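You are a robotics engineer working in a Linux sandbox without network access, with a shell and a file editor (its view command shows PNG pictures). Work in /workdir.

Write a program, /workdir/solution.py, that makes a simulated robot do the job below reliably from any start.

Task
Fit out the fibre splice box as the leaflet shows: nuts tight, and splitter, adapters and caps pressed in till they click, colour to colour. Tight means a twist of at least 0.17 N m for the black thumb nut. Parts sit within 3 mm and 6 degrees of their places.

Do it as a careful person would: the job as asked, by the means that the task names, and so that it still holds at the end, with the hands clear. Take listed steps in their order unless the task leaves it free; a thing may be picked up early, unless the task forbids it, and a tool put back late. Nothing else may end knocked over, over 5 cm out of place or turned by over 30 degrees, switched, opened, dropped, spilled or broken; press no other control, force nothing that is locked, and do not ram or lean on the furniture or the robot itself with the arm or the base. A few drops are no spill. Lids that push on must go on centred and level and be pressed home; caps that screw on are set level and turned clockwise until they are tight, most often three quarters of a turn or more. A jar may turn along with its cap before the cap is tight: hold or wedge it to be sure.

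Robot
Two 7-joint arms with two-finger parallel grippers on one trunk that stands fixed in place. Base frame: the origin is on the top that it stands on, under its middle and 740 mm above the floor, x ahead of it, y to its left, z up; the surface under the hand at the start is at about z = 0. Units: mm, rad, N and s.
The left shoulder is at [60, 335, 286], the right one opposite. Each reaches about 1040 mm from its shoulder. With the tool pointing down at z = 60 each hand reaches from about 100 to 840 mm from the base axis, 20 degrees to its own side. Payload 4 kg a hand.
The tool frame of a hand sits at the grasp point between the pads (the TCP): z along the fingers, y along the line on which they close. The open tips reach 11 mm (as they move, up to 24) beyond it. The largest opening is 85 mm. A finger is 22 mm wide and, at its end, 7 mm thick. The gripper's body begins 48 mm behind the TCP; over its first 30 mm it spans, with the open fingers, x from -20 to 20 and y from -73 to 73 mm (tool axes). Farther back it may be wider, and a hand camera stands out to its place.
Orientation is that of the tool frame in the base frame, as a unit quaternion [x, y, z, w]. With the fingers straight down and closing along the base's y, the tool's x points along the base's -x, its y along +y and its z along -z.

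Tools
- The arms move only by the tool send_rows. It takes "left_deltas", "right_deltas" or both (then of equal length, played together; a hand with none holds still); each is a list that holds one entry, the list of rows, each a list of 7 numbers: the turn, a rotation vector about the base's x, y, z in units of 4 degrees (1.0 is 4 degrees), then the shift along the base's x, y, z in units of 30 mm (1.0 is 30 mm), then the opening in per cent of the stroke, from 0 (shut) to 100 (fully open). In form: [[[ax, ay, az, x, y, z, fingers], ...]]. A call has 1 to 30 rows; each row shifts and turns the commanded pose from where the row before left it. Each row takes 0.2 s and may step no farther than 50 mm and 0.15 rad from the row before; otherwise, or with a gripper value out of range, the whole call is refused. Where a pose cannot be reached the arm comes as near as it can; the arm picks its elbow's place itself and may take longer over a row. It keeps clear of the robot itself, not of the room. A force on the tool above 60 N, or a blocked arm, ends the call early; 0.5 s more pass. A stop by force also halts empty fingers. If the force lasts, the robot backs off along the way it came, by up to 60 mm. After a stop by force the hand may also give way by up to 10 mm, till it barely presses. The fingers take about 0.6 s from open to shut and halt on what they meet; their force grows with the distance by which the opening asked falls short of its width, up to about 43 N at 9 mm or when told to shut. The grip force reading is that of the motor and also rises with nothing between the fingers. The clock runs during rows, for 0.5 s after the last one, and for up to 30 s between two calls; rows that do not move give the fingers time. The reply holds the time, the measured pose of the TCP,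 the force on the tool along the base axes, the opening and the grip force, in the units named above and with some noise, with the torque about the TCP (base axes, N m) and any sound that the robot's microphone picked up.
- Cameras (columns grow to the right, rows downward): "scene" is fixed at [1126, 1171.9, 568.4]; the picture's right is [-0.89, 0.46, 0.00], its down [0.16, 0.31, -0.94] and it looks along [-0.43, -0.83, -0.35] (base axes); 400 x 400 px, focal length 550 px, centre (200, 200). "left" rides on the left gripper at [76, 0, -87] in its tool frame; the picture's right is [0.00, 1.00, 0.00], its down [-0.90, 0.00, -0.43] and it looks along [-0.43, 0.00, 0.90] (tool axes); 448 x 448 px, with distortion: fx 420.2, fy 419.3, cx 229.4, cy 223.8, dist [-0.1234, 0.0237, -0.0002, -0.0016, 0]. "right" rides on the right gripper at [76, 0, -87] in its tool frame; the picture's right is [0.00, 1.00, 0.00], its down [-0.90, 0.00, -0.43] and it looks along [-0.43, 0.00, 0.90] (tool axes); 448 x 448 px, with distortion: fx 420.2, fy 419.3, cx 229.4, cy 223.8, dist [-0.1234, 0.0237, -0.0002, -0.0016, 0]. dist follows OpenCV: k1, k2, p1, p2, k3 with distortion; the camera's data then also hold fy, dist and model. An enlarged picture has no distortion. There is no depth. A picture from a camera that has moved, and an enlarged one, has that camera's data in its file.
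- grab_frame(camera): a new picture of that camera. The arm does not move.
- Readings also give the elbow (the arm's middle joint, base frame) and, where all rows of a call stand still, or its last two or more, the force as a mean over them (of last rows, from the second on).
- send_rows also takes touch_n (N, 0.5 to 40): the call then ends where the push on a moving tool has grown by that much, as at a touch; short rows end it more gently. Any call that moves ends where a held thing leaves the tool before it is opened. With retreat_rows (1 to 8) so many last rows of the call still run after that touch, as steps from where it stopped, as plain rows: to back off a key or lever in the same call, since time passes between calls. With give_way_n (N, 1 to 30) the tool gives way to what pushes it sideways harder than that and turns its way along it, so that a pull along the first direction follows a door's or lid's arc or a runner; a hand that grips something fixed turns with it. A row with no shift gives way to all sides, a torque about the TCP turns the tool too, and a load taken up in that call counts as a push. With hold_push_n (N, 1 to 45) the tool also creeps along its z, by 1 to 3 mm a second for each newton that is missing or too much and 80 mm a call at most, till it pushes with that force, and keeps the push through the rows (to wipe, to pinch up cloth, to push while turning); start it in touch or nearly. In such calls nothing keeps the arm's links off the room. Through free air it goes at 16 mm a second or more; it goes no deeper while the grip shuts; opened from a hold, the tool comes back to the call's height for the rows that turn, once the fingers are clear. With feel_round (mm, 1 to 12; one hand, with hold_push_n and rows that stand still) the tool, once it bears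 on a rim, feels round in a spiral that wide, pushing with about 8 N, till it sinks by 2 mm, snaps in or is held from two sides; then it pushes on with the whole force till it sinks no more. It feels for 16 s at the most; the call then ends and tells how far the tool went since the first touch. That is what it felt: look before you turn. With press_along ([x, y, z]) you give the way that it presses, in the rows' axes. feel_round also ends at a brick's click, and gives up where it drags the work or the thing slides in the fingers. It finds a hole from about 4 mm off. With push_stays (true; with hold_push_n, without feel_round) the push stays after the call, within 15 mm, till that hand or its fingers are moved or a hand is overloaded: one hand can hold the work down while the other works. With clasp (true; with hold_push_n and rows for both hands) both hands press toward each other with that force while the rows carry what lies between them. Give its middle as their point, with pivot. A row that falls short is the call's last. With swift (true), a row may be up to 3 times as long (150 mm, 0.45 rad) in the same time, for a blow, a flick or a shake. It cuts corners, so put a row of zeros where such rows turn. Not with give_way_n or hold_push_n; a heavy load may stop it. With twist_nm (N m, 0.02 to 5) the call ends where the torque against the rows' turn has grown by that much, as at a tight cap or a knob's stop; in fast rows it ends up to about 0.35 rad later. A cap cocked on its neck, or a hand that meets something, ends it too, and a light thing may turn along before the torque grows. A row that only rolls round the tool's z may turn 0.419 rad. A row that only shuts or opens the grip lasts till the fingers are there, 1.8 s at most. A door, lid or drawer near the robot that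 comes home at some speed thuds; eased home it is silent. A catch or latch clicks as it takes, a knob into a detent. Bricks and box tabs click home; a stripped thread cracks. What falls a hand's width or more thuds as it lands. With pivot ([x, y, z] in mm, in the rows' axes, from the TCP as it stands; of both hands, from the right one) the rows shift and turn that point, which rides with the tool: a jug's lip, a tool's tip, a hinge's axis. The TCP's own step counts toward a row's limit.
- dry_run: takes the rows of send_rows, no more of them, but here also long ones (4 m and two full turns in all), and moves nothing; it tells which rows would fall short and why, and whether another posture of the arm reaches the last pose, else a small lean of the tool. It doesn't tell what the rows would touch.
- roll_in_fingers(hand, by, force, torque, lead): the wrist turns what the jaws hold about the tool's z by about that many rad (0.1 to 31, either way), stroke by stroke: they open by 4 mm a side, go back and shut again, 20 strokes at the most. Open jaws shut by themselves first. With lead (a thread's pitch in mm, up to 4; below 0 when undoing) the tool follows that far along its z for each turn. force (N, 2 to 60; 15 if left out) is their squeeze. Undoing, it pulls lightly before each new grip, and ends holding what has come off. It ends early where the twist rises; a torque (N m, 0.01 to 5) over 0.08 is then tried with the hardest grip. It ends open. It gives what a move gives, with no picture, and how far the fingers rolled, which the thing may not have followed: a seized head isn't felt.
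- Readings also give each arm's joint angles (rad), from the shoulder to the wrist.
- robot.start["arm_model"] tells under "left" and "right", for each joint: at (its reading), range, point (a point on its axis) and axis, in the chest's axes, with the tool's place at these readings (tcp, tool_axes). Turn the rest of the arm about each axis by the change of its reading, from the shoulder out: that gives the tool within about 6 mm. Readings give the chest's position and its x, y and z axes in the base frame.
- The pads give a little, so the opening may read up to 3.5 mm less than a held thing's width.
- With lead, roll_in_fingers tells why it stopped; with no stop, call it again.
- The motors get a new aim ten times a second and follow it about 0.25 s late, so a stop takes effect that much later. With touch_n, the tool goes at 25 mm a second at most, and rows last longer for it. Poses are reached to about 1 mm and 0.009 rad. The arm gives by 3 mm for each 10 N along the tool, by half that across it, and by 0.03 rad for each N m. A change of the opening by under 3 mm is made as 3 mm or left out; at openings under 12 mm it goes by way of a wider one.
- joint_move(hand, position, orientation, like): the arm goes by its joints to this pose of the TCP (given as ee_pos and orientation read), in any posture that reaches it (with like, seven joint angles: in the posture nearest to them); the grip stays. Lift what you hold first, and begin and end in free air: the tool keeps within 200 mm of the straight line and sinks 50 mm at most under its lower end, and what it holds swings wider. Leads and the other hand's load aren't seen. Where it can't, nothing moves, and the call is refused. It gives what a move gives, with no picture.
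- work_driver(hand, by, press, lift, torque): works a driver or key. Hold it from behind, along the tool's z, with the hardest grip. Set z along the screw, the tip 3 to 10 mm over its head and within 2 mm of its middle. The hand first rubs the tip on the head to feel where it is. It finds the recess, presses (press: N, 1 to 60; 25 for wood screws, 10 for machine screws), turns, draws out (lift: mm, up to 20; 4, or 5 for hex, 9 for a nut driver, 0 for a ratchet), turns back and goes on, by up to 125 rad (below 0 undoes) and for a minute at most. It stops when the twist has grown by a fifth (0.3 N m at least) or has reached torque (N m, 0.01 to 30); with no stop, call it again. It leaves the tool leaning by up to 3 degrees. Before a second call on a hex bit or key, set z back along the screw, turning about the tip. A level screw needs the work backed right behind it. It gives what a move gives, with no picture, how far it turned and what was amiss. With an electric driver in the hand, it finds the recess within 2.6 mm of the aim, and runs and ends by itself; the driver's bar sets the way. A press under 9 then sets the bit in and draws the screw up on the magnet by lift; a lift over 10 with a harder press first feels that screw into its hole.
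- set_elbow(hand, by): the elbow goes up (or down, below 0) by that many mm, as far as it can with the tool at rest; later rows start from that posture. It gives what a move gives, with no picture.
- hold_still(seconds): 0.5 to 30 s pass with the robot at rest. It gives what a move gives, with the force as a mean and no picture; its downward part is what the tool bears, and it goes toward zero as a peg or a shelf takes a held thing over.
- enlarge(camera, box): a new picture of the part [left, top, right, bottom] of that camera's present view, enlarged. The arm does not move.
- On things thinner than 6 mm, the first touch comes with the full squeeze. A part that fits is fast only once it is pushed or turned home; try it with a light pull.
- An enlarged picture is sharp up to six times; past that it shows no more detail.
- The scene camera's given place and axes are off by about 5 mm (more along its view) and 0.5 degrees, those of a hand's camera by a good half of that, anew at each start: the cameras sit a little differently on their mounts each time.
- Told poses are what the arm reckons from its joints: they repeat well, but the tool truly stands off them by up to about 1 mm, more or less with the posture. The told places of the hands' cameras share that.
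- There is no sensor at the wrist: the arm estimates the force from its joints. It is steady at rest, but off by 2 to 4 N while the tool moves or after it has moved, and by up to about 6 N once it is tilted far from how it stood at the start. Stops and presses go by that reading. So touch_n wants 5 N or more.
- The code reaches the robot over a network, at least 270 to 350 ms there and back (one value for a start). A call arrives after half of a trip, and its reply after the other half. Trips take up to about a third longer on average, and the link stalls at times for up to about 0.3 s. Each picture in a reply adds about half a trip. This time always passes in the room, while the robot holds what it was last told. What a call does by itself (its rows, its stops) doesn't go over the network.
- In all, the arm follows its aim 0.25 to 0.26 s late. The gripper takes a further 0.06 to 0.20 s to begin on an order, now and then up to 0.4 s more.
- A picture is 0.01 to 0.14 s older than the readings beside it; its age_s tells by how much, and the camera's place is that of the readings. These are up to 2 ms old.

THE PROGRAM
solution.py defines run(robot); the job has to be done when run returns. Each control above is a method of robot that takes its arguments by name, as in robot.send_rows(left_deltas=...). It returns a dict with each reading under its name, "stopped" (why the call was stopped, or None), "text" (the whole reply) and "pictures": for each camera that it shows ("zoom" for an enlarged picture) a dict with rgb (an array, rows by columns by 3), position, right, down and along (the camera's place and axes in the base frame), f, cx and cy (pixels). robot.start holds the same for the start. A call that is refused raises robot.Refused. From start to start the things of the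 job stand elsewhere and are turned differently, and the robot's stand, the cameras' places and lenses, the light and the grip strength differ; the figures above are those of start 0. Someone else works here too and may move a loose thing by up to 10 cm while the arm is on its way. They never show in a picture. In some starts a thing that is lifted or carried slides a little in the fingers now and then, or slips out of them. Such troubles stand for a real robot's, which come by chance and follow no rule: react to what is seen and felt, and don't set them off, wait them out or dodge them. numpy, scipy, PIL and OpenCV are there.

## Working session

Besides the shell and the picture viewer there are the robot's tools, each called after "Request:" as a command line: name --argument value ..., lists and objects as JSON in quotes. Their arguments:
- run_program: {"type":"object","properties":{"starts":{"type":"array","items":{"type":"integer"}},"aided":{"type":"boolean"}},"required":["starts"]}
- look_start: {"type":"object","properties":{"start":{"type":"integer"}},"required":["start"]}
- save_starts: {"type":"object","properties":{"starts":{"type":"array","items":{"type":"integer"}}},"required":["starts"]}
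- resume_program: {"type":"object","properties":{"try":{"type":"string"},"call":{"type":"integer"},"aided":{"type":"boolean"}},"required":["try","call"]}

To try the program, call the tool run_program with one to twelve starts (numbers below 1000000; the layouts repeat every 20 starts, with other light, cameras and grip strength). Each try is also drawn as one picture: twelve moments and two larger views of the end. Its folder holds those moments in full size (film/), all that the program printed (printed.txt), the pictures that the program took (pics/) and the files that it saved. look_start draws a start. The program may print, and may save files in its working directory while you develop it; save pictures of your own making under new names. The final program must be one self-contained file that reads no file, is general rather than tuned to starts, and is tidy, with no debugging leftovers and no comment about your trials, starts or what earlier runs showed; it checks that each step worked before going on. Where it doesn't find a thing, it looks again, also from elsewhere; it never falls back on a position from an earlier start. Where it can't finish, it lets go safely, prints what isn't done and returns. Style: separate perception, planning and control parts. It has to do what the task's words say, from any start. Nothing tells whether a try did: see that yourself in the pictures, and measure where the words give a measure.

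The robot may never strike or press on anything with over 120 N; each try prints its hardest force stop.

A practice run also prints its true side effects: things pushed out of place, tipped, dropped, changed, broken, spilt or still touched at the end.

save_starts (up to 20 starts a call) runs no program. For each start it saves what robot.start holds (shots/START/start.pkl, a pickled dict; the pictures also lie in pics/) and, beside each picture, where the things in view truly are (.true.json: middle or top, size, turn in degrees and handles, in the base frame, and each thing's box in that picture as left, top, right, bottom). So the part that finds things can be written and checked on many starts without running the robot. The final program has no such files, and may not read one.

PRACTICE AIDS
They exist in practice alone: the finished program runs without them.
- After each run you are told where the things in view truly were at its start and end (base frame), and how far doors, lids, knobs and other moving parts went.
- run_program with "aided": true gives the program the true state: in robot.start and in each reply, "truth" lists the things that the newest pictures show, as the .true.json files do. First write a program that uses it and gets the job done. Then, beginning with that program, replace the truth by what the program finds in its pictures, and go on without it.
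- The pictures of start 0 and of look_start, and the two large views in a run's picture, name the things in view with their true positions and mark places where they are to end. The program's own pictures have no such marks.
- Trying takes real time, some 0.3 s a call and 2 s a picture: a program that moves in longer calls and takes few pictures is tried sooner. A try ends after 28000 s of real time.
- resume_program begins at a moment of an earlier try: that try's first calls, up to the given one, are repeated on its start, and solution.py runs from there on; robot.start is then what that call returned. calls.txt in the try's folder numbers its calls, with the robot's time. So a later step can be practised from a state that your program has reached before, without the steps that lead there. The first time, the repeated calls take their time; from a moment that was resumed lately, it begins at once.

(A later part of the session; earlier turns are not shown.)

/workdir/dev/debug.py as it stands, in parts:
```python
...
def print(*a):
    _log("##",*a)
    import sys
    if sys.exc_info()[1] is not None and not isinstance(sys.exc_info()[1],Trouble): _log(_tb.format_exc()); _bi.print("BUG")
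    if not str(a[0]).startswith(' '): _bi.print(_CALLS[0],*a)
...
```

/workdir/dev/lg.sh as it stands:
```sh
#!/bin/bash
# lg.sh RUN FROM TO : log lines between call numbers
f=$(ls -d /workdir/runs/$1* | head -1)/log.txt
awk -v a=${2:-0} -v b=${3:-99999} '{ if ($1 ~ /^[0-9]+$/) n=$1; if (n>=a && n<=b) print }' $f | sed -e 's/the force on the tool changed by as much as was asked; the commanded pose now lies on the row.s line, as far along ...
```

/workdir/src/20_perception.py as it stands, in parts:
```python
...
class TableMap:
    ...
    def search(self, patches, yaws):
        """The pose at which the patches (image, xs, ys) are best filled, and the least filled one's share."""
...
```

Request:
run_program --starts '[13,161,163,164,166,167,168,170,171,176,177,179]' --aided true

```text
start 13: the program ran to its end; ended at 2163 s after 1133 calls; force stops 0; side effects: none; picture: runs/027_start13/film.png
truly, at the start (base frame, mm): splice box base middle [509.0, 73.0, 35.0], turned 90.0 degrees; cable grommet middle [294.0, 345.0, 13.0], turned -63.0 degrees; cable grommet middle [612.0, 365.0, 13.0], turned 162.0 degrees; slack fibre drum middle [660.0, 76.0, 13.0], turned 35.0 degrees; blue splice cassette middle [555.0, -201.0, 6.0], turned 85.0 degrees; orange splice cassette middle [460.0, -221.0, 6.0], turned 100.0 degrees; green splice cassette middle [645.0, -212.0, 6.0], turned 89.0 degrees; cassette cover middle [352.0, -150.0, 9.0], turned 83.0 degrees; blue bulkhead adapter middle [650.0, 165.0, 12.0], turned -46.0 degrees; blue sealing cap middle [292.0, 421.0, 9.0], turned -72.0 degrees; green bulkhead adapter middle [588.0, 429.0, 12.0], turned 59.0 degrees; green sealing cap middle [466.0, 380.0, 9.0], turned 173.0 degrees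; red bulkhead adapter middle [403.0, 361.0, 12.0], turned 36.0 degrees; red sealing cap middle [503.0, 337.0, 9.0], turned 14.0 degrees; yellow bulkhead adapter middle [370.0, 3.0, 12.0], turned 160.0 degrees; yellow sealing cap middle [569.0, 364.0, 9.0], turned -68.0 degrees
truly, at the end (base frame, mm): splice box base middle [509.0, 73.0, 35.0], turned 89.0 degrees; cable grommet middle [530.0, 200.0, 19.0], turned -91.0 degrees; cable grommet middle [527.0, -55.0, 19.0], turned 88.0 degrees; slack fibre drum middle [520.0, 12.0, 19.0], turned 63.0 degrees; blue splice cassette middle [457.0, 74.0, 26.0], turned 89.0 degrees; orange splice cassette middle [457.0, 74.0, 38.0], turned 90.0 degrees; green splice cassette middle [457.0, 74.0, 50.0], turned 90.0 degrees; cassette cover middle [458.0, 73.0, 65.0], turned 89.0 degrees; blue bulkhead adapter middle [572.0, 0.0, 32.0], turned -153.0 degrees; blue sealing cap middle [572.0, 0.0, 47.0], turned -116.0 degrees; green bulkhead adapter middle [573.0, 48.0, 32.0], turned -4.0 degrees; green sealing cap middle [573.0, 48.0, 47.0], turned 168.0 degrees; red bulkhead adapter middle [573.0, 96.0, 32.0], turned 105.0 degrees; red sealing cap middle [573.0, 96.0, 47.0], turned 127.0 degrees; yellow bulkhead adapter middle [574.0, 144.0, 32.0], turned 62.0 degrees; yellow sealing cap middle [574.0, 144.0, 47.0], turned -19.0 degrees
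162 Trying again: the cover did not come between the fingers.
220 Trying again: the thumb nut left the fingers.
287 Trying again: the thumb nut left the fingers.
424 Trying again: the splitter left the fingers.
621 Trying again: the green adapter left the fingers.
759 Trying again: the red adapter left the fingers.
820 Trying again: the yellow adapter left the fingers.
949 Trying again: the red cap is not where it was.
1003 Trying again: the red cap left the fingers.
1133 The splice box is fitted out.

start 161: the program ran to its end; ended at 1902 s after 1259 calls; force stops 0; side effects: none; picture: runs/027_start161/film.png
truly, at the start (base frame, mm): splice box base middle [441.0, -70.0, 35.0], turned 3.0 degrees; cable grommet middle [519.0, 246.0, 13.0], turned 15.0 degrees; cable grommet middle [428.0, 87.0, 13.0], turned 9.0 degrees; slack fibre drum middle [622.0, -82.0, 13.0], turned 45.0 degrees; blue splice cassette middle [539.0, -317.0, 6.0], turned 95.0 degrees; orange splice cassette middle [446.0, -309.0, 6.0], turned -89.0 degrees; green splice cassette middle [630.0, -304.0, 6.0], turned 85.0 degrees; cassette cover middle [257.0, -344.0, 9.0], turned 76.0 degrees; blue bulkhead adapter middle [254.0, 324.0, 12.0], turned -30.0 degrees; blue sealing cap middle [699.0, -25.0, 9.0], turned -83.0 degrees; green bulkhead adapter middle [411.0, 351.0, 12.0], turned 103.0 degrees; green sealing cap middle [375.0, 258.0, 9.0], turned 123.0 degrees; red bulkhead adapter middle [494.0, 407.0, 12.0], turned 104.0 degrees; red sealing cap middle [345.0, 135.0, 9.0], turned -103.0 degrees; yellow bulkhead adapter middle [622.0, 123.0, 12.0], turned -118.0 degrees; yellow sealing cap middle [576.0, 244.0, 9.0], turned -112.0 degrees
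truly, at the end (base frame, mm): splice box base middle [441.0, -70.0, 35.0], turned 3.0 degrees; cable grommet middle [570.0, -83.0, 19.0], turned 3.0 degrees; cable grommet middle [313.0, -97.0, 19.0], turned 3.0 degrees; slack fibre drum middle [381.0, -84.0, 19.0], turned 64.0 degrees; blue splice cassette middle [439.0, -17.0, 26.0], turned 3.0 degrees; orange splice cassette middle [439.0, -18.0, 38.0], turned -177.0 degrees; green splice cassette middle [439.0, -18.0, 50.0], turned -177.0 degrees; cassette cover middle [438.0, -17.0, 65.0], turned 3.0 degrees; blue bulkhead adapter middle [373.0, -137.0, 32.0], turned 124.0 degrees; blue sealing cap middle [699.0, -25.0, 9.0], turned -83.0 degrees; green bulkhead adapter middle [154.0, -255.0, 12.0], turned 12.0 degrees; green sealing cap middle [375.0, 258.0, 9.0], turned 123.0 degrees; red bulkhead adapter middle [494.0, 407.0, 12.0], turned 104.0 degrees; red sealing cap middle [345.0, 135.0, 9.0], turned -103.0 degrees; yellow bulkhead adapter middle [622.0, 123.0, 12.0], turned -118.0 degrees; yellow sealing cap middle [576.0, 244.0, 9.0], turned -112.0 degrees
134 Trying again: the green cassette has slid in the fingers.
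164 Trying again: the green cassette left the fingers.
218 Trying again: the green cassette left the fingers.
273 Trying again: the cover left the fingers.
304 Trying again: the cover left the fingers.
648 Trying again: the green adapter left the fingers.
717 Trying again: the right hand found no way to [ 179. -249.   77.].
850 Trying again: the left hand found no way to [470. 480. 320.].
868 Trying again: the left hand found no way to [470. 480. 320.].
885 Trying again: the left hand found no way to [470. 480. 320.].
902 Trying again: the left hand found no way to [470. 480. 320.].
902 SKIP green adapter
967 Trying again: the red adapter could not be taken hold of where it lay.
1013 Trying again: the left hand found no way to [470. 480. 320.].
1030 Trying again: the left hand found no way to [470. 480. 320.].
1054 Trying again: the left hand found no way to [470. 480. 320.].
1071 Trying again: the left hand found no way to [470. 480. 320.].
1095 Trying again: the left hand found no way to [470. 480. 320.].
1095 SKIP red adapter
1108 Trying again: the left hand found no way to [470. 480. 320.].
1121 Trying again: the left hand found no way to [470. 480. 320.].
1138 Trying again: the left hand found no way to [470. 480. 320.].
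1151 Trying again: the left hand found no way to [470. 480. 320.].
1164 Trying again: the left hand found no way to [470. 480. 320.].
1188 Trying again: the left hand found no way to [470. 480. 320.].
1188 SKIP yellow adapter
1193 Trying again: the left hand found no way to [470. 480. 320.].
1198 Trying again: the left hand found no way to [470. 480. 320.].
1215 Trying again: the left hand found no way to [470. 480. 320.].
1220 Trying again: the left hand found no way to [470. 480. 320.].
1225 Trying again: the left hand found no way to [470. 480. 320.].
1249 Trying again: the left hand found no way to [470. 480. 320.].
1249 SKIP blue cap
1257 While leaving: the left hand found no way to [470. 480. 320.].
1259 The splice box is fitted out.

start 163: the program ran to its end; ended at 2608 s after 1377 calls; force stops 0; side effects: sb green adapter on the floor; picture: runs/027_start163/film.png
truly, at the start (base frame, mm): splice box base middle [490.0, -20.0, 35.0], turned 90.0 degrees; cable grommet middle [541.0, 412.0, 13.0], turned 7.0 degrees; cable grommet middle [663.0, 221.0, 13.0], turned 124.0 degrees; slack fibre drum middle [379.0, -262.0, 13.0], turned -7.0 degrees; blue splice cassette middle [558.0, -269.0, 6.0], turned 88.0 degrees; orange splice cassette middle [476.0, -302.0, 6.0], turned 85.0 degrees; green splice cassette middle [638.0, -229.0, 6.0], turned 93.0 degrees; cassette cover middle [258.0, -343.0, 9.0], turned -122.0 degrees; blue bulkhead adapter middle [400.0, 243.0, 12.0], turned -128.0 degrees; blue sealing cap middle [343.0, 317.0, 9.0], turned 104.0 degrees; green bulkhead adapter middle [650.0, 315.0, 12.0], turned -42.0 degrees; green sealing cap middle [497.0, 260.0, 9.0], turned -139.0 degrees; red bulkhead adapter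 middle [659.0, 26.0, 12.0], turned 3.0 degrees; red sealing cap middle [462.0, 399.0, 9.0], turned 120.0 degrees; yellow bulkhead adapter middle [359.0, -29.0, 12.0], turned -44.0 degrees; yellow sealing cap middle [521.0, 146.0, 9.0], turned -90.0 degrees
truly, at the end (base frame, mm): splice box base middle [489.0, -20.0, 35.0], turned 90.0 degrees; cable grommet middle [509.0, 107.0, 19.0], turned 90.0 degrees; cable grommet middle [510.0, -148.0, 19.0], turned -90.0 degrees; slack fibre drum middle [501.0, -81.0, 19.0], turned -173.0 degrees; blue splice cassette middle [438.0, -20.0, 26.0], turned 90.0 degrees; orange splice cassette middle [438.0, -20.0, 38.0], turned 90.0 degrees; green splice cassette middle [437.0, -19.0, 50.0], turned 90.0 degrees; cassette cover middle [438.0, -21.0, 65.0], turned -90.0 degrees; blue bulkhead adapter middle [554.0, -92.0, 32.0], turned -105.0 degrees; blue sealing cap middle [554.0, -92.0, 47.0], turned 24.0 degrees; green bulkhead adapter middle [913.0, 184.0, -728.0], turned 65.0 degrees; green sealing cap middle [497.0, 260.0, 9.0], turned -139.0 degrees; red bulkhead adapter middle [553.0, 4.0, 32.0], turned -108.0 degrees; red sealing cap middle [553.0, 4.0, 47.0], turned 180.0 degrees; yellow bulkhead adapter middle [553.0, 52.0, 32.0], turned -157.0 degrees; yellow sealing cap middle [553.0, 52.0, 47.0], turned -118.0 degrees
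154 Trying again: the cover did not come between the fingers.
316 Trying again: the drum has slid in the fingers.
319 Trying again: the drum left the fingers.
449 Trying again: the grommet left the fingers.
486 Trying again: the grommet left the fingers.
654 Trying again: the blue adapter left the fingers.
739 Trying again: the blue adapter does not go in.
823 Trying again: the green adapter left the fingers.
875 Trying again: the green adapter was not found.
906 Trying again: the green adapter was not found.
950 Trying again: the green adapter was not found.
981 Trying again: the green adapter was not found.
1024 Trying again: the green adapter was not found.
1024 SKIP green adapter
1045 Trying again: the red adapter left the fingers.
1128 Trying again: the yellow adapter left the fingers.
1152 Trying again: the yellow adapter did not come between the fingers.
1327 Trying again: the yellow cap left the fingers.
1377 The splice box is fitted out.

start 164: the program ran to its end; ended at 2224 s after 1079 calls; force stops 0; side effects: none; picture: runs/027_start164/film.png
truly, at the start (base frame, mm): splice box base middle [512.0, -18.0, 35.0], turned 91.0 degrees; cable grommet middle [600.0, 281.0, 13.0], turned -8.0 degrees; cable grommet middle [426.0, 354.0, 13.0], turned -17.0 degrees; slack fibre drum middle [329.0, -23.0, 13.0], turned 55.0 degrees; blue splice cassette middle [543.0, -273.0, 6.0], turned 83.0 degrees; orange splice cassette middle [438.0, -270.0, 6.0], turned 100.0 degrees; green splice cassette middle [636.0, -265.0, 6.0], turned 93.0 degrees; cassette cover middle [256.0, -309.0, 9.0], turned -177.0 degrees; blue bulkhead adapter middle [689.0, 321.0, 12.0], turned 116.0 degrees; blue sealing cap middle [666.0, 424.0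, 9.0], turned 162.0 degrees; green bulkhead adapter middle [453.0, 298.0, 12.0], turned 110.0 degrees; green sealing cap middle [424.0, 418.0, 9.0], turned 7.0 degrees; red bulkhead adapter middle [531.0, 345.0, 12.0], turned -160.0 degrees; red sealing cap middle [450.0, 232.0, 9.0], turned 102.0 degrees; yellow bulkhead adapter middle [591.0, 349.0, 12.0], turned -2.0 degrees; yellow sealing cap middle [531.0, 151.0, 9.0], turned 66.0 degrees
truly, at the end (base frame, mm): splice box base middle [512.0, -18.0, 35.0], turned 91.0 degrees; cable grommet middle [534.0, -146.0, 19.0], turned 91.0 degrees; cable grommet middle [531.0, 110.0, 19.0], turned 91.0 degrees; slack fibre drum middle [525.0, -79.0, 19.0], turned 24.0 degrees; blue splice cassette middle [461.0, -18.0, 26.0], turned 91.0 degrees; orange splice cassette middle [460.0, -19.0, 38.0], turned 91.0 degrees; green splice cassette middle [461.0, -18.0, 50.0], turned 91.0 degrees; cassette cover middle [460.0, -19.0, 65.0], turned 91.0 degrees; blue bulkhead adapter middle [577.0, -90.0, 32.0], turned -146.0 degrees; blue sealing cap middle [577.0, -90.0, 47.0], turned -173.0 degrees; green bulkhead adapter middle [577.0, -41.0, 32.0], turned -148.0 degrees; green sealing cap middle [577.0, -41.0, 47.0], turned -33.0 degrees; red bulkhead adapter middle [576.0, 6.0, 32.0], turned -149.0 degrees; red sealing cap middle [576.0, 6.0, 47.0], turned 82.0 degrees; yellow bulkhead adapter middle [575.0, 54.0, 32.0], turned -148.0 degrees; yellow sealing cap middle [576.0, 54.0, 47.0], turned 152.0 degrees
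109 Trying again: the orange cassette left the fingers.
219 Trying again: the thumb nut left the fingers.
307 Trying again: the thumb nut left the fingers.
426 Trying again: the splitter left the fingers.
521 Trying again: the grommet left the fingers.
875 Trying again: the green cap left the fingers.
968 Trying again: the red cap left the fingers.
1029 Trying again: the yellow cap left the fingers.
1079 The splice box is fitted out.

start 166: the program ran to its end; ended at 2550 s after 1253 calls; force stops 0; side effects: none; picture: runs/027_start166/film.png
truly, at the start (base frame, mm): splice box base middle [440.0, -16.0, 35.0], turned 75.0 degrees; cable grommet middle [672.0, 121.0, 13.0], turned -94.0 degrees; cable grommet middle [682.0, 337.0, 13.0], turned -41.0 degrees; slack fibre drum middle [618.0, -72.0, 13.0], turned 154.0 degrees; blue splice cassette middle [556.0, -276.0, 6.0], turned 89.0 degrees; orange splice cassette middle [462.0, -297.0, 6.0], turned -89.0 degrees; green splice cassette middle [652.0, -309.0, 6.0], turned 76.0 degrees; cassette cover middle [261.0, -332.0, 9.0], turned -74.0 degrees; blue bulkhead adapter middle [655.0, 217.0, 12.0], turned 166.0 degrees; blue sealing cap middle [514.0, 320.0, 9.0], turned 162.0 degrees; green bulkhead adapter middle [646.0, 71.0, 12.0], turned -79.0 degrees; green sealing cap middle [381.0, 306.0, 9.0], turned -117.0 degrees; red bulkhead adapter middle [307.0, 322.0, 12.0], turned 58.0 degrees; red sealing cap middle [429.0, 395.0, 9.0], turned -108.0 degrees; yellow bulkhead adapter middle [645.0, 418.0, 12.0], turned -58.0 degrees; yellow sealing cap middle [341.0, 213.0, 9.0], turned 162.0 degrees
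truly, at the end (base frame, mm): splice box base middle [440.0, -16.0, 35.0], turned 75.0 degrees; cable grommet middle [426.0, -144.0, 19.0], turned -105.0 degrees; cable grommet middle [493.0, 103.0, 19.0], turned -105.0 degrees; slack fibre drum middle [436.0, -76.0, 19.0], turned -114.0 degrees; blue splice cassette middle [390.0, -2.0, 26.0], turned 75.0 degrees; orange splice cassette middle [390.0, -2.0, 38.0], turned -105.0 degrees; green splice cassette middle [390.0, -2.0, 50.0], turned 75.0 degrees; cassette cover middle [390.0, -2.0, 65.0], turned 75.0 degrees; blue bulkhead adapter middle [483.0, -102.0, 32.0], turned -156.0 degrees; blue sealing cap middle [483.0, -102.0, 47.0], turned 178.0 degrees; green bulkhead adapter middle [495.0, -55.0, 32.0], turned 172.0 degrees; green sealing cap middle [495.0, -55.0, 47.0], turned -122.0 degrees; red bulkhead adapter middle [508.0, -9.0, 32.0], turned -136.0 degrees; red sealing cap middle [508.0, -9.0, 47.0], turned -84.0 degrees; yellow bulkhead adapter middle [520.0, 37.0, 32.0], turned -155.0 degrees; yellow sealing cap middle [521.0, 37.0, 47.0], turned -175.0 degrees
109 Trying again: the orange cassette left the fingers.
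199 Trying again: the cover left the fingers.
329 Trying again: the thumb nut left the fingers.
398 Trying again: the thumb nut left the fingers.
464 Trying again: the drum left the fingers.
650 Trying again: the blue adapter left the fingers.
748 Trying again: the green adapter is not where it was.
819 Trying again: the green adapter left the fingers.
947 Trying again: the red adapter left the fingers.
1052 Trying again: the yellow adapter left the fingers.
1253 The splice box is fitted out.

start 167: the program ran to its end; ended at 2940 s after 1555 calls; force stops 0; side effects: none; picture: runs/027_start167/film.png
truly, at the start (base frame, mm): splice box base middle [469.0, -21.0, 35.0], turned 85.0 degrees; cable grommet middle [333.0, 76.0, 13.0], turned -155.0 degrees; cable grommet middle [642.0, 361.0, 13.0], turned -119.0 degrees; slack fibre drum middle [636.0, 3.0, 13.0], turned -109.0 degrees; blue splice cassette middle [547.0, -275.0, 6.0], turned 90.0 degrees; orange splice cassette middle [470.0, -280.0, 6.0], turned 93.0 degrees; green splice cassette middle [645.0, -306.0, 6.0], turned -77.0 degrees; cassette cover middle [385.0, -354.0, 9.0], turned 91.0 degrees; blue bulkhead adapter middle [322.0, -49.0, 12.0], turned 94.0 degrees; blue sealing cap middle [677.0, 145.0, 9.0], turned 13.0 degrees; green bulkhead adapter middle [247.0, 227.0, 12.0], turned -92.0 degrees; green sealing cap middle [632.0, 235.0, 9.0], turned -107.0 degrees; red bulkhead adapter middle [409.0, 285.0, 12.0], turned -48.0 degrees; red sealing cap middle [326.0, 247.0, 9.0], turned -42.0 degrees; yellow bulkhead adapter middle [507.0, 215.0, 12.0], turned 48.0 degrees; yellow sealing cap middle [419.0, 373.0, 9.0], turned -107.0 degrees
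truly, at the end (base frame, mm): splice box base middle [469.0, -19.0, 35.0], turned 85.0 degrees; cable grommet middle [477.0, -149.0, 19.0], turned -95.0 degrees; cable grommet middle [501.0, 106.0, 19.0], turned -95.0 degrees; slack fibre drum middle [475.0, -80.0, 19.0], turned 133.0 degrees; blue splice cassette middle [417.0, -14.0, 26.0], turned 85.0 degrees; orange splice cassette middle [418.0, -14.0, 38.0], turned 85.0 degrees; green splice cassette middle [417.0, -14.0, 50.0], turned -95.0 degrees; cassette cover middle [418.0, -15.0, 65.0], turned -95.0 degrees; blue bulkhead adapter middle [526.0, -97.0, 32.0], turned -135.0 degrees; blue sealing cap middle [526.0, -97.0, 47.0], turned -17.0 degrees; green bulkhead adapter middle [530.0, -49.0, 32.0], turned -6.0 degrees; green sealing cap middle [530.0, -49.0, 47.0], turned -11.0 degrees; red bulkhead adapter middle [535.0, -1.0, 32.0], turned -132.0 degrees; red sealing cap middle [535.0, -1.0, 47.0], turned 11.0 degrees; yellow bulkhead adapter middle [539.0, 46.0, 32.0], turned -25.0 degrees; yellow sealing cap middle [539.0, 46.0, 47.0], turned -102.0 degrees
108 Trying again: the orange cassette left the fingers.
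140 Trying again: the orange cassette has slid in the fingers.
192 Trying again: the orange cassette has slid in the fingers.
242 Trying again: the orange cassette has slid in the fingers.
322 Trying again: the cover left the fingers.
381 Trying again: the thumb nut left the fingers.
452 Trying again: the thumb nut left the fingers.
528 Trying again: the drum left the fingers.
587 Trying again: the splitter left the fingers.
636 Trying again: the splitter left the fingers.
638 Trying again: the left arm stopped in row 3 (left hand): the held thing left the tool; the commanded pose is now the measured one.
736 Trying again: the blue adapter left the fingers.
818 Trying again: the green adapter left the fingers.
898 Trying again: the red adapter left the fingers.
1012 Trying again: the yellow adapter left the fingers.
1058 Trying again: the yellow adapter left the fingers.
1187 Trying again: the blue cap left the fingers.
1278 Trying again: the green cap left the fingers.
1367 Trying again: the red cap left the fingers.
1410 Trying again: the red cap could not be taken hold of where it lay.
1555 The splice box is fitted out.

start 168: the program ran to its end; ended at 1918 s after 995 calls; force stops 0; side effects: none; picture: runs/027_start168/film.png
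truly, at the start (base frame, mm): splice box base middle [469.0, -39.0, 35.0], turned 88.0 degrees; cable grommet middle [666.0, 56.0, 13.0], turned -140.0 degrees; cable grommet middle [408.0, 235.0, 13.0], turned -157.0 degrees; slack fibre drum middle [620.0, -43.0, 13.0], turned 55.0 degrees; blue splice cassette middle [538.0, -281.0, 6.0], turned 85.0 degrees; orange splice cassette middle [459.0, -275.0, 6.0], turned 90.0 degrees; green splice cassette middle [636.0, -269.0, 6.0], turned -89.0 degrees; cassette cover middle [235.0, -307.0, 9.0], turned -141.0 degrees; blue bulkhead adapter middle [473.0, 140.0, 12.0], turned -22.0 degrees; blue sealing cap middle [600.0, 52.0, 9.0], turned 78.0 degrees; green bulkhead adapter middle [314.0, 294.0, 12.0], turned -168.0 degrees; green sealing cap middle [405.0, 122.0, 9.0], turned -80.0 degrees; red bulkhead adapter middle [323.0, 79.0, 12.0], turned 9.0 degrees; red sealing cap middle [575.0, 227.0, 9.0], turned 164.0 degrees; yellow bulkhead adapter middle [568.0, 318.0, 12.0], turned -167.0 degrees; yellow sealing cap middle [412.0, 356.0, 9.0], turned 134.0 degrees
truly, at the end (base frame, mm): splice box base middle [468.0, -39.0, 35.0], turned 88.0 degrees; cable grommet middle [482.0, -168.0, 19.0], turned -93.0 degrees; cable grommet middle [494.0, 87.0, 19.0], turned -92.0 degrees; slack fibre drum middle [477.0, -100.0, 19.0], turned 9.0 degrees; blue splice cassette middle [416.0, -37.0, 26.0], turned 88.0 degrees; orange splice cassette middle [417.0, -36.0, 38.0], turned 87.0 degrees; green splice cassette middle [416.0, -36.0, 50.0], turned -93.0 degrees; cassette cover middle [416.0, -37.0, 65.0], turned -92.0 degrees; blue bulkhead adapter middle [529.0, -114.0, 32.0], turned -91.0 degrees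; blue sealing cap middle [529.0, -114.0, 47.0], turned 53.0 degrees; green bulkhead adapter middle [531.0, -66.0, 32.0], turned 117.0 degrees; green sealing cap middle [531.0, -66.0, 47.0], turned -55.0 degrees; red bulkhead adapter middle [533.0, -18.0, 32.0], turned 147.0 degrees; red sealing cap middle [533.0, -18.0, 47.0], turned -157.0 degrees; yellow bulkhead adapter middle [535.0, 30.0, 32.0], turned -96.0 degrees; yellow sealing cap middle [535.0, 30.0, 47.0], turned 146.0 degrees
192 Trying again: the thumb nut left the fingers.
340 Trying again: the splitter did not come between the fingers.
449 Trying again: the grommet left the fingers.
516 Trying again: the grommet does not go in.
780 Trying again: the yellow adapter left the fingers.
995 The splice box is fitted out.

start 170: the program ran to its end; ended at 2499 s after 1275 calls; force stops 0; side effects: none; picture: runs/027_start170/film.png
truly, at the start (base frame, mm): splice box base middle [554.0, -3.0, 35.0], turned 83.0 degrees; cable grommet middle [370.0, 231.0, 13.0], turned 89.0 degrees; slack fibre drum middle [376.0, -129.0, 13.0], turned 41.0 degrees; blue splice cassette middle [551.0, -251.0, 6.0], turned 91.0 degrees; orange splice cassette middle [408.0, -234.0, 6.0], turned -17.0 degrees; green splice cassette middle [626.0, -274.0, 6.0], turned 89.0 degrees; cassette cover middle [414.0, -366.0, 9.0], turned -157.0 degrees; blue bulkhead adapter middle [253.0, 381.0, 12.0], turned 129.0 degrees; blue sealing cap middle [656.0, 325.0, 9.0], turned 1.0 degrees; green bulkhead adapter middle [583.0, 254.0, 12.0], turned 155.0 degrees; green sealing cap middle [336.0, 118.0, 9.0], turned 124.0 degrees; red bulkhead adapter middle [655.0, 258.0, 12.0], turned -110.0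 degrees; red sealing cap middle [603.0, 343.0, 9.0], turned -14.0 degrees; yellow bulkhead adapter middle [582.0, 406.0, 12.0], turned 142.0 degrees; yellow sealing cap middle [460.0, 255.0, 9.0], turned 130.0 degrees; splitter module middle [377.0, 54.0, 7.0], turned -136.0 degrees
truly, at the end (base frame, mm): splice box base middle [553.0, -3.0, 35.0], turned 83.0 degrees; cable grommet middle [559.0, -133.0, 19.0], turned 83.0 degrees; cable grommet middle [588.0, 121.0, 19.0], turned 85.0 degrees; slack fibre drum middle [559.0, -64.0, 19.0], turned -54.0 degrees; blue splice cassette middle [503.0, 3.0, 26.0], turned 83.0 degrees; orange splice cassette middle [502.0, 3.0, 38.0], turned 84.0 degrees; green splice cassette middle [502.0, 4.0, 50.0], turned 83.0 degrees; cassette cover middle [502.0, 2.0, 65.0], turned -97.0 degrees; blue bulkhead adapter middle [609.0, -82.0, 32.0], turned -143.0 degrees; blue sealing cap middle [609.0, -82.0, 47.0], turned 28.0 degrees; green bulkhead adapter middle [614.0, -35.0, 32.0], turned -155.0 degrees; green sealing cap middle [614.0, -35.0, 47.0], turned 66.0 degrees; red bulkhead adapter middle [620.0, 13.0, 32.0], turned 113.0 degrees; red sealing cap middle [620.0, 13.0, 47.0], turned -85.0 degrees; yellow bulkhead adapter middle [625.0, 61.0, 32.0], turned 113.0 degrees; yellow sealing cap middle [626.0, 60.0, 47.0], turned -167.0 degrees
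187 Trying again: the thumb nut left the fingers.
274 Trying again: the thumb nut left the fingers.
379 Trying again: the drum left the fingers.
438 Trying again: the splitter left the fingers.
597 Trying again: the blue adapter left the fingers.
752 Trying again: the red adapter left the fingers.
949 Trying again: the red cap left the fingers.
1020 Trying again: the red cap does not go in.
1097 Trying again: the red cap did not come between the fingers.
1188 Trying again: the yellow cap left the fingers.
1275 The splice box is fitted out.

start 171: the program ran to its end; ended at 2015 s after 976 calls; force stops 0; side effects: none; picture: runs/027_start171/film.png
truly, at the start (base frame, mm): splice box base middle [490.0, -70.0, 35.0], turned 90.0 degrees; cable grommet middle [522.0, 180.0, 13.0], turned 22.0 degrees; cable grommet middle [434.0, 373.0, 13.0], turned 62.0 degrees; slack fibre drum middle [677.0, 111.0, 13.0], turned -88.0 degrees; blue splice cassette middle [560.0, -363.0, 6.0], turned 92.0 degrees; orange splice cassette middle [480.0, -309.0, 6.0], turned 88.0 degrees; green splice cassette middle [641.0, -253.0, 6.0], turned 93.0 degrees; cassette cover middle [350.0, -326.0, 9.0], turned 8.0 degrees; blue bulkhead adapter middle [568.0, 233.0, 12.0], turned 25.0 degrees; blue sealing cap middle [336.0, 195.0, 9.0], turned 68.0 degrees; green bulkhead adapter middle [631.0, 206.0, 12.0], turned 9.0 degrees; green sealing cap middle [546.0, 347.0, 9.0], turned -107.0 degrees; red bulkhead adapter middle [669.0, 11.0, 12.0], turned 167.0 degrees; red sealing cap middle [345.0, 133.0, 9.0], turned -20.0 degrees; yellow bulkhead adapter middle [451.0, 290.0, 12.0], turned -74.0 degrees; yellow sealing cap middle [331.0, -112.0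, 9.0], turned 60.0 degrees
truly, at the end (base frame, mm): splice box base middle [490.0, -70.0, 35.0], turned 90.0 degrees; cable grommet middle [510.0, -198.0, 19.0], turned 90.0 degrees; cable grommet middle [509.0, 58.0, 19.0], turned 90.0 degrees; slack fibre drum middle [502.0, -130.0, 19.0], turned 156.0 degrees; blue splice cassette middle [439.0, -69.0, 26.0], turned 90.0 degrees; orange splice cassette middle [438.0, -69.0, 38.0], turned 90.0 degrees; green splice cassette middle [438.0, -69.0, 50.0], turned 90.0 degrees; cassette cover middle [438.0, -70.0, 65.0], turned 90.0 degrees; blue bulkhead adapter middle [554.0, -142.0, 32.0], turned 167.0 degrees; blue sealing cap middle [554.0, -142.0, 47.0], turned 57.0 degrees; green bulkhead adapter middle [554.0, -94.0, 32.0], turned -129.0 degrees; green sealing cap middle [554.0, -94.0, 47.0], turned 15.0 degrees; red bulkhead adapter middle [554.0, -46.0, 32.0], turned 136.0 degrees; red sealing cap middle [554.0, -46.0, 47.0], turned -28.0 degrees; yellow bulkhead adapter middle [554.0, 2.0, 31.0], turned -150.0 degrees; yellow sealing cap middle [554.0, 2.0, 47.0], turned 94.0 degrees
250 Trying again: the drum left the fingers.
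431 Trying again: the blue adapter left the fingers.
460 Trying again: the blue adapter did not come between the fingers.
514 Trying again: the blue adapter could not be taken hold of where it lay.
616 Trying again: the green adapter left the fingers.
832 Trying again: the green cap left the fingers.
976 The splice box is fitted out.

start 176: the program ran to its end; ended at 677 s after 359 calls; force stops 0; side effects: none; picture: runs/027_start176/film.png
truly, at the start (base frame, mm): splice box base middle [471.0, -32.0, 35.0], turned 91.0 degrees; cable grommet middle [597.0, 253.0, 13.0], turned -3.0 degrees; cable grommet middle [323.0, 182.0, 13.0], turned -116.0 degrees; slack fibre drum middle [657.0, -103.0, 13.0], turned 7.0 degrees; blue splice cassette middle [546.0, -257.0, 6.0], turned 87.0 degrees; orange splice cassette middle [432.0, -271.0, 6.0], turned 73.0 degrees; green splice cassette middle [625.0, -227.0, 6.0], turned 88.0 degrees; cassette cover middle [284.0, -345.0, 9.0], turned 105.0 degrees; blue bulkhead adapter middle [610.0, 85.0, 12.0], turned -65.0 degrees; blue sealing cap middle [613.0, -23.0, 9.0], turned 45.0 degrees; green bulkhead adapter middle [345.0, 195.0, 12.0], turned 96.0 degrees; green sealing cap middle [403.0, 252.0, 9.0], turned 171.0 degrees; red bulkhead adapter middle [320.0, 59.0, 12.0], turned 23.0 degrees; red sealing cap middle [421.0, 351.0, 9.0], turned 125.0 degrees; yellow bulkhead adapter middle [596.0, 414.0, 12.0], turned -95.0 degrees; yellow sealing cap middle [326.0, 107.0, 9.0], turned 79.0 degrees
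truly, at the end (base frame, mm): splice box base middle [471.0, -32.0, 35.0], turned 91.0 degrees; cable grommet middle [597.0, 253.0, 13.0], turned -3.0 degrees; cable grommet middle [323.0, 182.0, 13.0], turned -116.0 degrees; slack fibre drum middle [657.0, -103.0, 13.0], turned 7.0 degrees; blue splice cassette middle [419.0, -33.0, 26.0], turned -88.0 degrees; orange splice cassette middle [419.0, -33.0, 38.0], turned 91.0 degrees; green splice cassette middle [420.0, -33.0, 50.0], turned 91.0 degrees; cassette cover middle [290.0, -75.0, 9.0], turned 87.0 degrees; blue bulkhead adapter middle [610.0, 85.0, 12.0], turned -65.0 degrees; blue sealing cap middle [613.0, -23.0, 9.0], turned 45.0 degrees; green bulkhead adapter middle [345.0, 195.0, 12.0], turned 96.0 degrees; green sealing cap middle [403.0, 252.0, 9.0], turned 171.0 degrees; red bulkhead adapter middle [320.0, 59.0, 12.0], turned 23.0 degrees; red sealing cap middle [421.0, 351.0, 9.0], turned 125.0 degrees; yellow bulkhead adapter middle [596.0, 414.0, 12.0], turned -95.0 degrees; yellow sealing cap middle [326.0, 107.0, 9.0], turned 79.0 degrees
76 Trying again: the blue cassette did not come between the fingers.
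183 Trying again: the cover left the fingers.
213 Trying again: the right arm stopped in row 1 (right hand): the held thing left the tool; the commanded pose is now the measured one.
257 Trying again: the cover did not come between the fingers.
278 Trying again: the cover is not where it was.
298 Trying again: the cover is not where it was.
352 Trying again: the cover is not where it was.
352 SKIP cover
359 Not done: thumb nut, thumb nut, drum, splitter, grommet, grommet, blue adapter, green adapter, red adapter, yellow adapter, blue cap, green cap, red cap, yellow cap

start 177: the program ran to its end; ended at 3198 s after 1610 calls; force stops 0; side effects: sb green adapter on the floor; sb yellow adapter on the floor; picture: runs/027_start177/film.png
truly, at the start (base frame, mm): splice box base middle [490.0, -20.0, 35.0], turned 90.0 degrees; cable grommet middle [578.0, 368.0, 13.0], turned -30.0 degrees; cable grommet middle [273.0, 229.0, 13.0], turned 159.0 degrees; slack fibre drum middle [636.0, -92.0, 13.0], turned -33.0 degrees; blue splice cassette middle [556.0, -273.0, 6.0], turned 87.0 degrees; orange splice cassette middle [454.0, -267.0, 6.0], turned 94.0 degrees; green splice cassette middle [657.0, -314.0, 6.0], turned 85.0 degrees; cassette cover middle [323.0, -361.0, 9.0], turned -156.0 degrees; blue bulkhead adapter middle [393.0, 283.0, 12.0], turned -86.0 degrees; blue sealing cap middle [653.0, 273.0, 9.0], turned 108.0 degrees; green bulkhead adapter middle [637.0, -11.0, 12.0], turned -1.0 degrees; green sealing cap middle [474.0, 230.0, 9.0], turned 142.0 degrees; red bulkhead adapter middle [656.0, 75.0, 12.0], turned -163.0 degrees; red sealing cap middle [352.0, 110.0, 9.0], turned 85.0 degrees; yellow bulkhead adapter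 middle [655.0, 177.0, 12.0], turned 54.0 degrees; yellow sealing cap middle [643.0, 30.0, 9.0], turned 89.0 degrees
truly, at the end (base frame, mm): splice box base middle [490.0, -20.0, 35.0], turned 90.0 degrees; cable grommet middle [510.0, 108.0, 19.0], turned -90.0 degrees; cable grommet middle [498.0, -34.0, 14.0], turned -95.0 degrees; slack fibre drum middle [502.0, -81.0, 19.0], turned -144.0 degrees; blue splice cassette middle [438.0, -19.0, 26.0], turned 90.0 degrees; orange splice cassette middle [438.0, -19.0, 38.0], turned 90.0 degrees; green splice cassette middle [438.0, -20.0, 50.0], turned 90.0 degrees; cassette cover middle [438.0, -20.0, 65.0], turned -90.0 degrees; blue bulkhead adapter middle [554.0, -92.0, 32.0], turned 38.0 degrees; blue sealing cap middle [554.0, -92.0, 47.0], turned 172.0 degrees; green bulkhead adapter middle [992.0, -167.0, -728.0], turned -73.0 degrees; green sealing cap middle [474.0, 230.0, 9.0], turned 142.0 degrees; red bulkhead adapter middle [554.0, 4.0, 31.0], turned -61.0 degrees; red sealing cap middle [554.0, 4.0, 47.0], turned 98.0 degrees; yellow bulkhead adapter middle [609.0, 1256.0, -728.0], turned -14.0 degrees; yellow sealing cap middle [643.0, 30.0, 9.0], turned 89.0 degrees
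158 Trying again: the cover left the fingers.
247 Trying again: the thumb nut left the fingers.
353 Trying again: the thumb nut left the fingers.
401 Trying again: the thumb nut has slid in the fingers.
484 Trying again: the drum left the fingers.
542 Trying again: the splitter left the fingers.
625 Trying again: the grommet left the fingers.
648 Trying again: the grommet could not be taken hold of where it lay.
707 Trying again: the grommet could not be taken hold of where it lay.
736 Trying again: the grommet could not be taken hold of where it lay.
766 Trying again: the grommet could not be taken hold of where it lay.
813 Trying again: the grommet could not be taken hold of where it lay.
813 SKIP grommet
824 Trying again: the grommet is not where it was.
844 Trying again: the grommet left the fingers.
969 Trying again: the blue adapter left the fingers.
1046 Trying again: the green adapter left the fingers.
1089 Trying again: the green adapter was not found.
1132 Trying again: the green adapter was not found.
1163 Trying again: the green adapter was not found.
1207 Trying again: the green adapter was not found.
1238 Trying again: the green adapter was not found.
1238 SKIP green adapter
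1333 Trying again: the yellow adapter left the fingers.
1359 Trying again: the yellow adapter is not where it was.
1418 Trying again: the yellow adapter was not found.
1449 Trying again: the yellow adapter was not found.
1495 Trying again: the yellow adapter was not found.
1532 Trying again: the yellow adapter is not where it was.
1532 SKIP yellow adapter
1610 The splice box is fitted out.

start 179: the program ran to its end; ended at 2619 s after 1423 calls; force stops 0; side effects: none; picture: runs/027_start179/film.png
truly, at the start (base frame, mm): splice box base middle [403.0, -78.0, 35.0], turned 45.0 degrees; cable grommet middle [780.0, 17.0, 13.0], turned 149.0 degrees; cable grommet middle [766.0, 189.0, 13.0], turned -104.0 degrees; slack fibre drum middle [457.0, -239.0, 13.0], turned 25.0 degrees; blue splice cassette middle [272.0, -301.0, 6.0], turned 41.0 degrees; orange splice cassette middle [172.0, -230.0, 6.0], turned 79.0 degrees; green splice cassette middle [308.0, -393.0, 6.0], turned 56.0 degrees; cassette cover middle [68.0, -128.0, 9.0], turned -114.0 degrees; blue bulkhead adapter middle [279.0, 7.0, 12.0], turned -147.0 degrees; blue sealing cap middle [669.0, 227.0, 9.0], turned 127.0 degrees; green bulkhead adapter middle [733.0, 73.0, 12.0], turned 110.0 degrees; green sealing cap middle [603.0, -119.0, 9.0], turned -103.0 degrees; red bulkhead adapter middle [634.0, 62.0, 12.0], turned 146.0 degrees; red sealing cap middle [596.0, 109.0, 9.0], turned -132.0 degrees; yellow bulkhead adapter middle [220.0, -53.0, 12.0], turned -45.0 degrees; yellow sealing cap middle [344.0, 86.0, 9.0], turned 12.0 degrees
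truly, at the end (base frame, mm): splice box base middle [403.0, -78.0, 35.0], turned 45.0 degrees; cable grommet middle [327.0, -183.0, 19.0], turned 45.0 degrees; cable grommet middle [507.0, -1.0, 19.0], turned -134.0 degrees; slack fibre drum middle [369.0, -128.0, 19.0], turned -66.0 degrees; blue splice cassette middle [366.0, -41.0, 26.0], turned 45.0 degrees; orange splice cassette middle [366.0, -42.0, 38.0], turned 45.0 degrees; green splice cassette middle [366.0, -40.0, 50.0], turned 45.0 degrees; cassette cover middle [366.0, -40.0, 65.0], turned -135.0 degrees; blue bulkhead adapter middle [397.0, -172.0, 33.0], turned 113.0 degrees; blue sealing cap middle [489.0, 221.0, 9.0], turned 55.0 degrees; green bulkhead adapter middle [431.0, -140.0, 32.0], turned -146.0 degrees; green sealing cap middle [431.0, -140.0, 47.0], turned -137.0 degrees; red bulkhead adapter middle [465.0, -106.0, 32.0], turned -30.0 degrees; red sealing cap middle [465.0, -106.0, 47.0], turned 142.0 degrees; yellow bulkhead adapter middle [499.0, -72.0, 32.0], turned 50.0 degrees; yellow sealing cap middle [499.0, -72.0, 47.0], turned 117.0 degrees
294 Trying again: the splitter left the fingers.
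457 Trying again: the blue adapter left the fingers.
653 Trying again: the red adapter left the fingers.
733 Trying again: the yellow adapter left the fingers.
857 Trying again: the blue cap does not go in.
930 Trying again: the blue cap does not go in.
933 Trying again: the blue cap left the fingers.
1049 Trying again: the blue cap does not go in.
1122 Trying again: the blue cap does not go in.
1213 Trying again: the blue cap does not go in.
1213 SKIP blue cap
1279 Trying again: the red cap left the fingers.
1372 Trying again: the yellow cap left the fingers.
1423 The splice box is fitted out.
```

```bash
cd /workdir; grep -n "DONE blue adapter" runs/027_start179/log.txt; awk '/DONE blue adapter/{exit} {print}' runs/027_start179/log.txt | grep -v "err \[\|fit fit\| dry " | tail -32 | sed -e 's/the force on the tool changed.*/TOUCH/' | cut -c1-190; W=190 dev/lg.sh 027_start179 812 828 | grep -v "err \[\|fit fit\| dry "
```

```text
852:##   DONE blue adapter 1247
532 1199s l 7  [361.3, -257.5, 126.5] F [-0.3, -0.9, 0.0] gap 23.6 31.7
533 1204s l 19  [396.4, -173.4, 125.5] F [0.7, -0.3, 0.6] gap 23.6 31.3
   held 534 [ 0.  -0.6  0. ] [-0.  -0.5  1.4] moved 0.6 0.5 (398.3,-174.5,105.0 y28.9 z[ 0.01 -0.01  1.  ]) [('TRUE', [397.0, -174.0, 104.0], 121.0, 172)]
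     fit measure_box 535 [-0.2  0.1  0. ] [-0.  0.  0.] support 0.85 
536 1206s l 4  [396.1, -172.7, 68.4] F [1.5, 0.4, -1.0] gap 23.6 32.2
537 1208s l 16 {'touch_n': 8} [395.6, -173.3, 64.2] F [1.4, -0.3, 1.4] gap 23.6 31.8 stopped in row 6 (left hand): TOUCH
538 1211s l 15 {'touch_n': 12.0} [395.1, -172.6, 64.1] F [2.0, -0.6, 1.1] gap 23.6 32.2 stopped in row 7 (left hand): TOUCH
539 1212s l 2  [396.6, -172.5, 68.0] F [0.0, -0.8, -0.7] gap 23.6 31.2
540 1215s l 16 {'touch_n': 8} [397.5, -173.5, 55.3] F [0.6, -2.7, 2.0] gap 23.6 31.8 stopped in row 11 (left hand): TOUCH
541 1216s l 2  [397.4, -173.6, 55.3] F [-0.1, 0.6, 9.2] gap 23.6 32.0
542 1217s l 2  [397.3, -173.5, 55.3] F [-0.9, 1.3, 14.6] gap 23.6 31.6
543 1218s l 2  [396.6, -173.1, 53.9] F [-2.4, 2.7, 19.1] gap 23.6 31.5
544 1220s l 2  [396.5, -173.1, 53.6] F [-2.2, 2.5, 23.4] gap 23.6 31.7
545 1221s l 2  [396.4, -173.0, 53.5] F [-2.1, 2.1, 28.6] gap 23.6 31.8
546 1222s l 2  [396.4, -172.9, 53.5] F [-2.6, 3.2, 34.3] gap 23.6 32.0
547 1223s l 2  [396.5, -173.0, 50.5] F [-1.7, 2.4, 34.9] gap 23.6 31.7
548 1225s l 3  [396.0, -172.7, 50.5] F [-0.6, 0.3, 3.0] gap 23.6 31.4
549 1226s l 1  [396.0, -172.5, 50.3] F [-1.0, 0.5, 1.6] gap 32.4 0.1
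550 1227s l 4  [397.8, -174.2, 110.4] F [-0.5, -0.6, -0.7] gap 32.4 0.0
551 1229s l 1  [397.7, -174.3, 110.2] F [-0.4, -0.5, -0.7] gap 0.0 22.7
552 1233s l 22 {'touch_n': 8} [397.7, -174.7, 74.0] F [0.7, 0.5, 0.1] gap 0.0 22.6 stopped in row 18 (left hand): TOUCH
553 1234s l 2  [397.7, -174.6, 73.9] F [0.1, 1.2, 5.8] gap 0.0 21.6
554 1236s l 2  [397.6, -174.6, 73.9] F [-0.5, 2.0, 11.5] gap 0.0 21.9
555 1237s l 2  [397.6, -174.5, 73.9] F [-1.2, 2.7, 17.3] gap 0.0 21.7
556 1238s l 2  [397.6, -174.5, 73.8] F [-1.6, 3.2, 23.0] gap 0.0 22.7
557 1239s l 2  [397.5, -174.4, 73.8] F [-1.1, 1.9, 27.7] gap 0.0 22.5
558 1240s l 2  [397.4, -174.3, 73.8] F [-1.8, 2.8, 33.6] gap 0.0 21.7
559 1242s l 2  [397.4, -174.3, 73.8] F [-2.5, 3.7, 38.9] gap 0.0 22.7
560 1243s l 2  [397.3, -174.2, 73.8] F [-1.3, 3.2, 43.5] gap 0.0 22.1
561 1244s l 2  [397.2, -173.7, 73.9] F [-1.9, 3.6, 49.0] gap 0.0 21.8
562 1246s l 4  [396.5, -174.9, 73.9] F [1.4, 0.1, -0.5] gap 0.0 22.6
563 1247s l 3  [396.8, -174.7, 110.3] F [0.2, 0.4, -1.3] gap 0.0 22.4
812 1675s l 2  [668.5, 226.7, 55.3] F [-0.9, -1.7, -0.2] gap 35.2 0.0
813 1678s l 8 {'touch_n': 8} [668.6, 227.0, 27.0] F [1.4, -1.9, 1.6] gap 35.2 0.0
814 1679s l 1  [668.6, 226.9, 27.4] F [1.4, -2.0, 1.8] gap 20.8 31.6
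   held 815 [-0.3 -0.   0.2] [-0.1  0.4  2.3] moved 0.4 0.4 (668.5,227.3,7.8 y-7.9 z[-0.  0.  1.]) [('TRUE', [669.0, 227.0, 9.0], 127.0, 0)]
816 1681s l 4  [668.6, 226.6, 82.1] F [-0.9, 0.5, -1.1] gap 20.8 31.7
818 1688s l 30  [437.8, -118.1, 117.9] F [-0.3, -0.1, 0.0] gap 20.8 32.1
819 1690s l 7  [398.8, -175.1, 124.0] F [-0.6, 0.8, -0.6] gap 20.8 31.6
   held 820 [ 0.4  0.5 -0.4] [-0.  -0.4 -0.1] moved 0.7 0.4 (398.6,-175.1,104.7 y-14.3 z[-0.   -0.01  1.  ]) [('TRUE', [399.0, -175.0, 105.0], 121.0, 1)]
     fit measure_box 821 [-0.3 -0.  -0.1] [-0.  0. -0.] support 0.79 
822 1693s l 3  [398.4, -174.6, 79.4] F [0.8, 1.9, 0.8] gap 20.8 32.3
823 1695s l 15 {'touch_n': 8} [398.3, -174.5, 77.3] F [0.1, 2.0, 1.5] gap 20.8 31.3 stopped in row 5: TOUCH
824 1697s l 15 {'touch_n': 12.0} [396.8, -174.4, 76.8] F [1.8, 1.3, -0.1] gap 20.8 32.1 stopped in row 8: TOUCH
825 1698s l 2  [398.7, -174.6, 80.7] F [1.1, 0.8, -1.1] gap 20.8 31.7
826 1700s l 16 {'touch_n': 8} [398.7, -174.4, 77.0] F [1.5, -0.1, 1.5] gap 20.8 31.6 stopped in row 4: TOUCH
827 1702s l 13 {'touch_n': 12.0} [397.8, -173.8, 76.8] F [1.0, -0.8, 0.5] gap 20.8 31.7 stopped in row 6: TOUCH
828 1703s l 2  [396.8, -174.4, 80.3] F [1.1, 0.0, -0.6] gap 20.8 31.5
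```

```bash
cd /workdir && W=215 dev/lg.sh 027_start179 457 531 | grep  "   held\|recog\|##\|hand_over\|pick\|fallen\|stock"; python3 - <<'E'
import glob,re
n=0
for f in sorted(glob.glob('/workdir/runs/02[1-7]_*/log.txt')):
    snap=False
    for l in open(f):
        if 'snap' in l: snap=True
        if 'DONE' in l or 'SKIP' in l:
            if re.search('DONE.*(adapter|cap|splitter)',l):
                n+=1
                if not snap: print(f,l.strip())
            elif snap: print('odd snap',f,l.strip())
            snap=False
print(n)
E
```

```text
## Trying again: the blue adapter left the fingers.
   stock [465, 468, 471] 1 [('blue adapter', [411.0, 95.0, 12.0])]
   recognise [475, 478] blue adapter [411.3  95.   12.2] (410.9,94.6,12.3 y156.6 z[0.4  0.92 0.  ]) [('TRUE', [411.0, 95.0, 13.0], -100.0, 70)]
   recognise [485, 488] blue adapter [410.9  94.6  12.3] (410.5,94.2,12.1 y149.3 z[ 0.51  0.86 -0.  ]) [('TRUE', [411.0, 95.0, 13.0], -100.0, 70)]
   recognise [494, 497] blue adapter [410.5  94.2  12.1] (410.8,94.8,12.3 y155.7 z[ 0.41  0.91 -0.  ]) [('TRUE', [411.0, 95.0, 13.0], -100.0, 70)]
   recognise [503, 506] blue adapter [410.8  94.8  12.3] (410.4,94.6,11.7 y-29.6 z[-0.49 -0.87  0.  ]) [('TRUE', [411.0, 95.0, 13.0], -100.0, 70)]
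   pick right  w 35 play 4.5 cost 5.2 (407.2,96.5,33.1 y-24.3 z[ 0.16 -0.07 -0.98])
   held 512 [-1.5 -0.5 -0. ] [-0.2 -0.5  0.1] moved 1.5 0.2 (409.3,95.7,11.5 y-29.8 z[-0.5  -0.87  0.  ]) [('TRUE', [410.0, 96.0, 12.0], -119.0, 82)]
   held 520 [-0.3  0.3 -0.1] [-0.  -0.  -1.4] moved 0.5 1.4 (349.4,-299.0,110.6 y173.3 z[-0.02  0.7   0.72]) [('TRUE', [349.0, -300.0, 110.0], -106.0, 127)]
     fit hand_over 521 [-0.2 -0.5  0.1] [-0.2  0.1 -0.1] support 0.68 like 0.74
   held 527 [ 1.1 -0.4 -0.1] [ 0.1  0.1 -0.1] moved 1.1 0.2 (348.5,-298.9,109.6 y173.0 z[-0.02  0.69  0.72]) [('TRUE', [349.0, -301.0, 110.0], -105.0, 128)]
/workdir/runs/027_start179/log.txt ##   DONE blue adapter 1247
389
```

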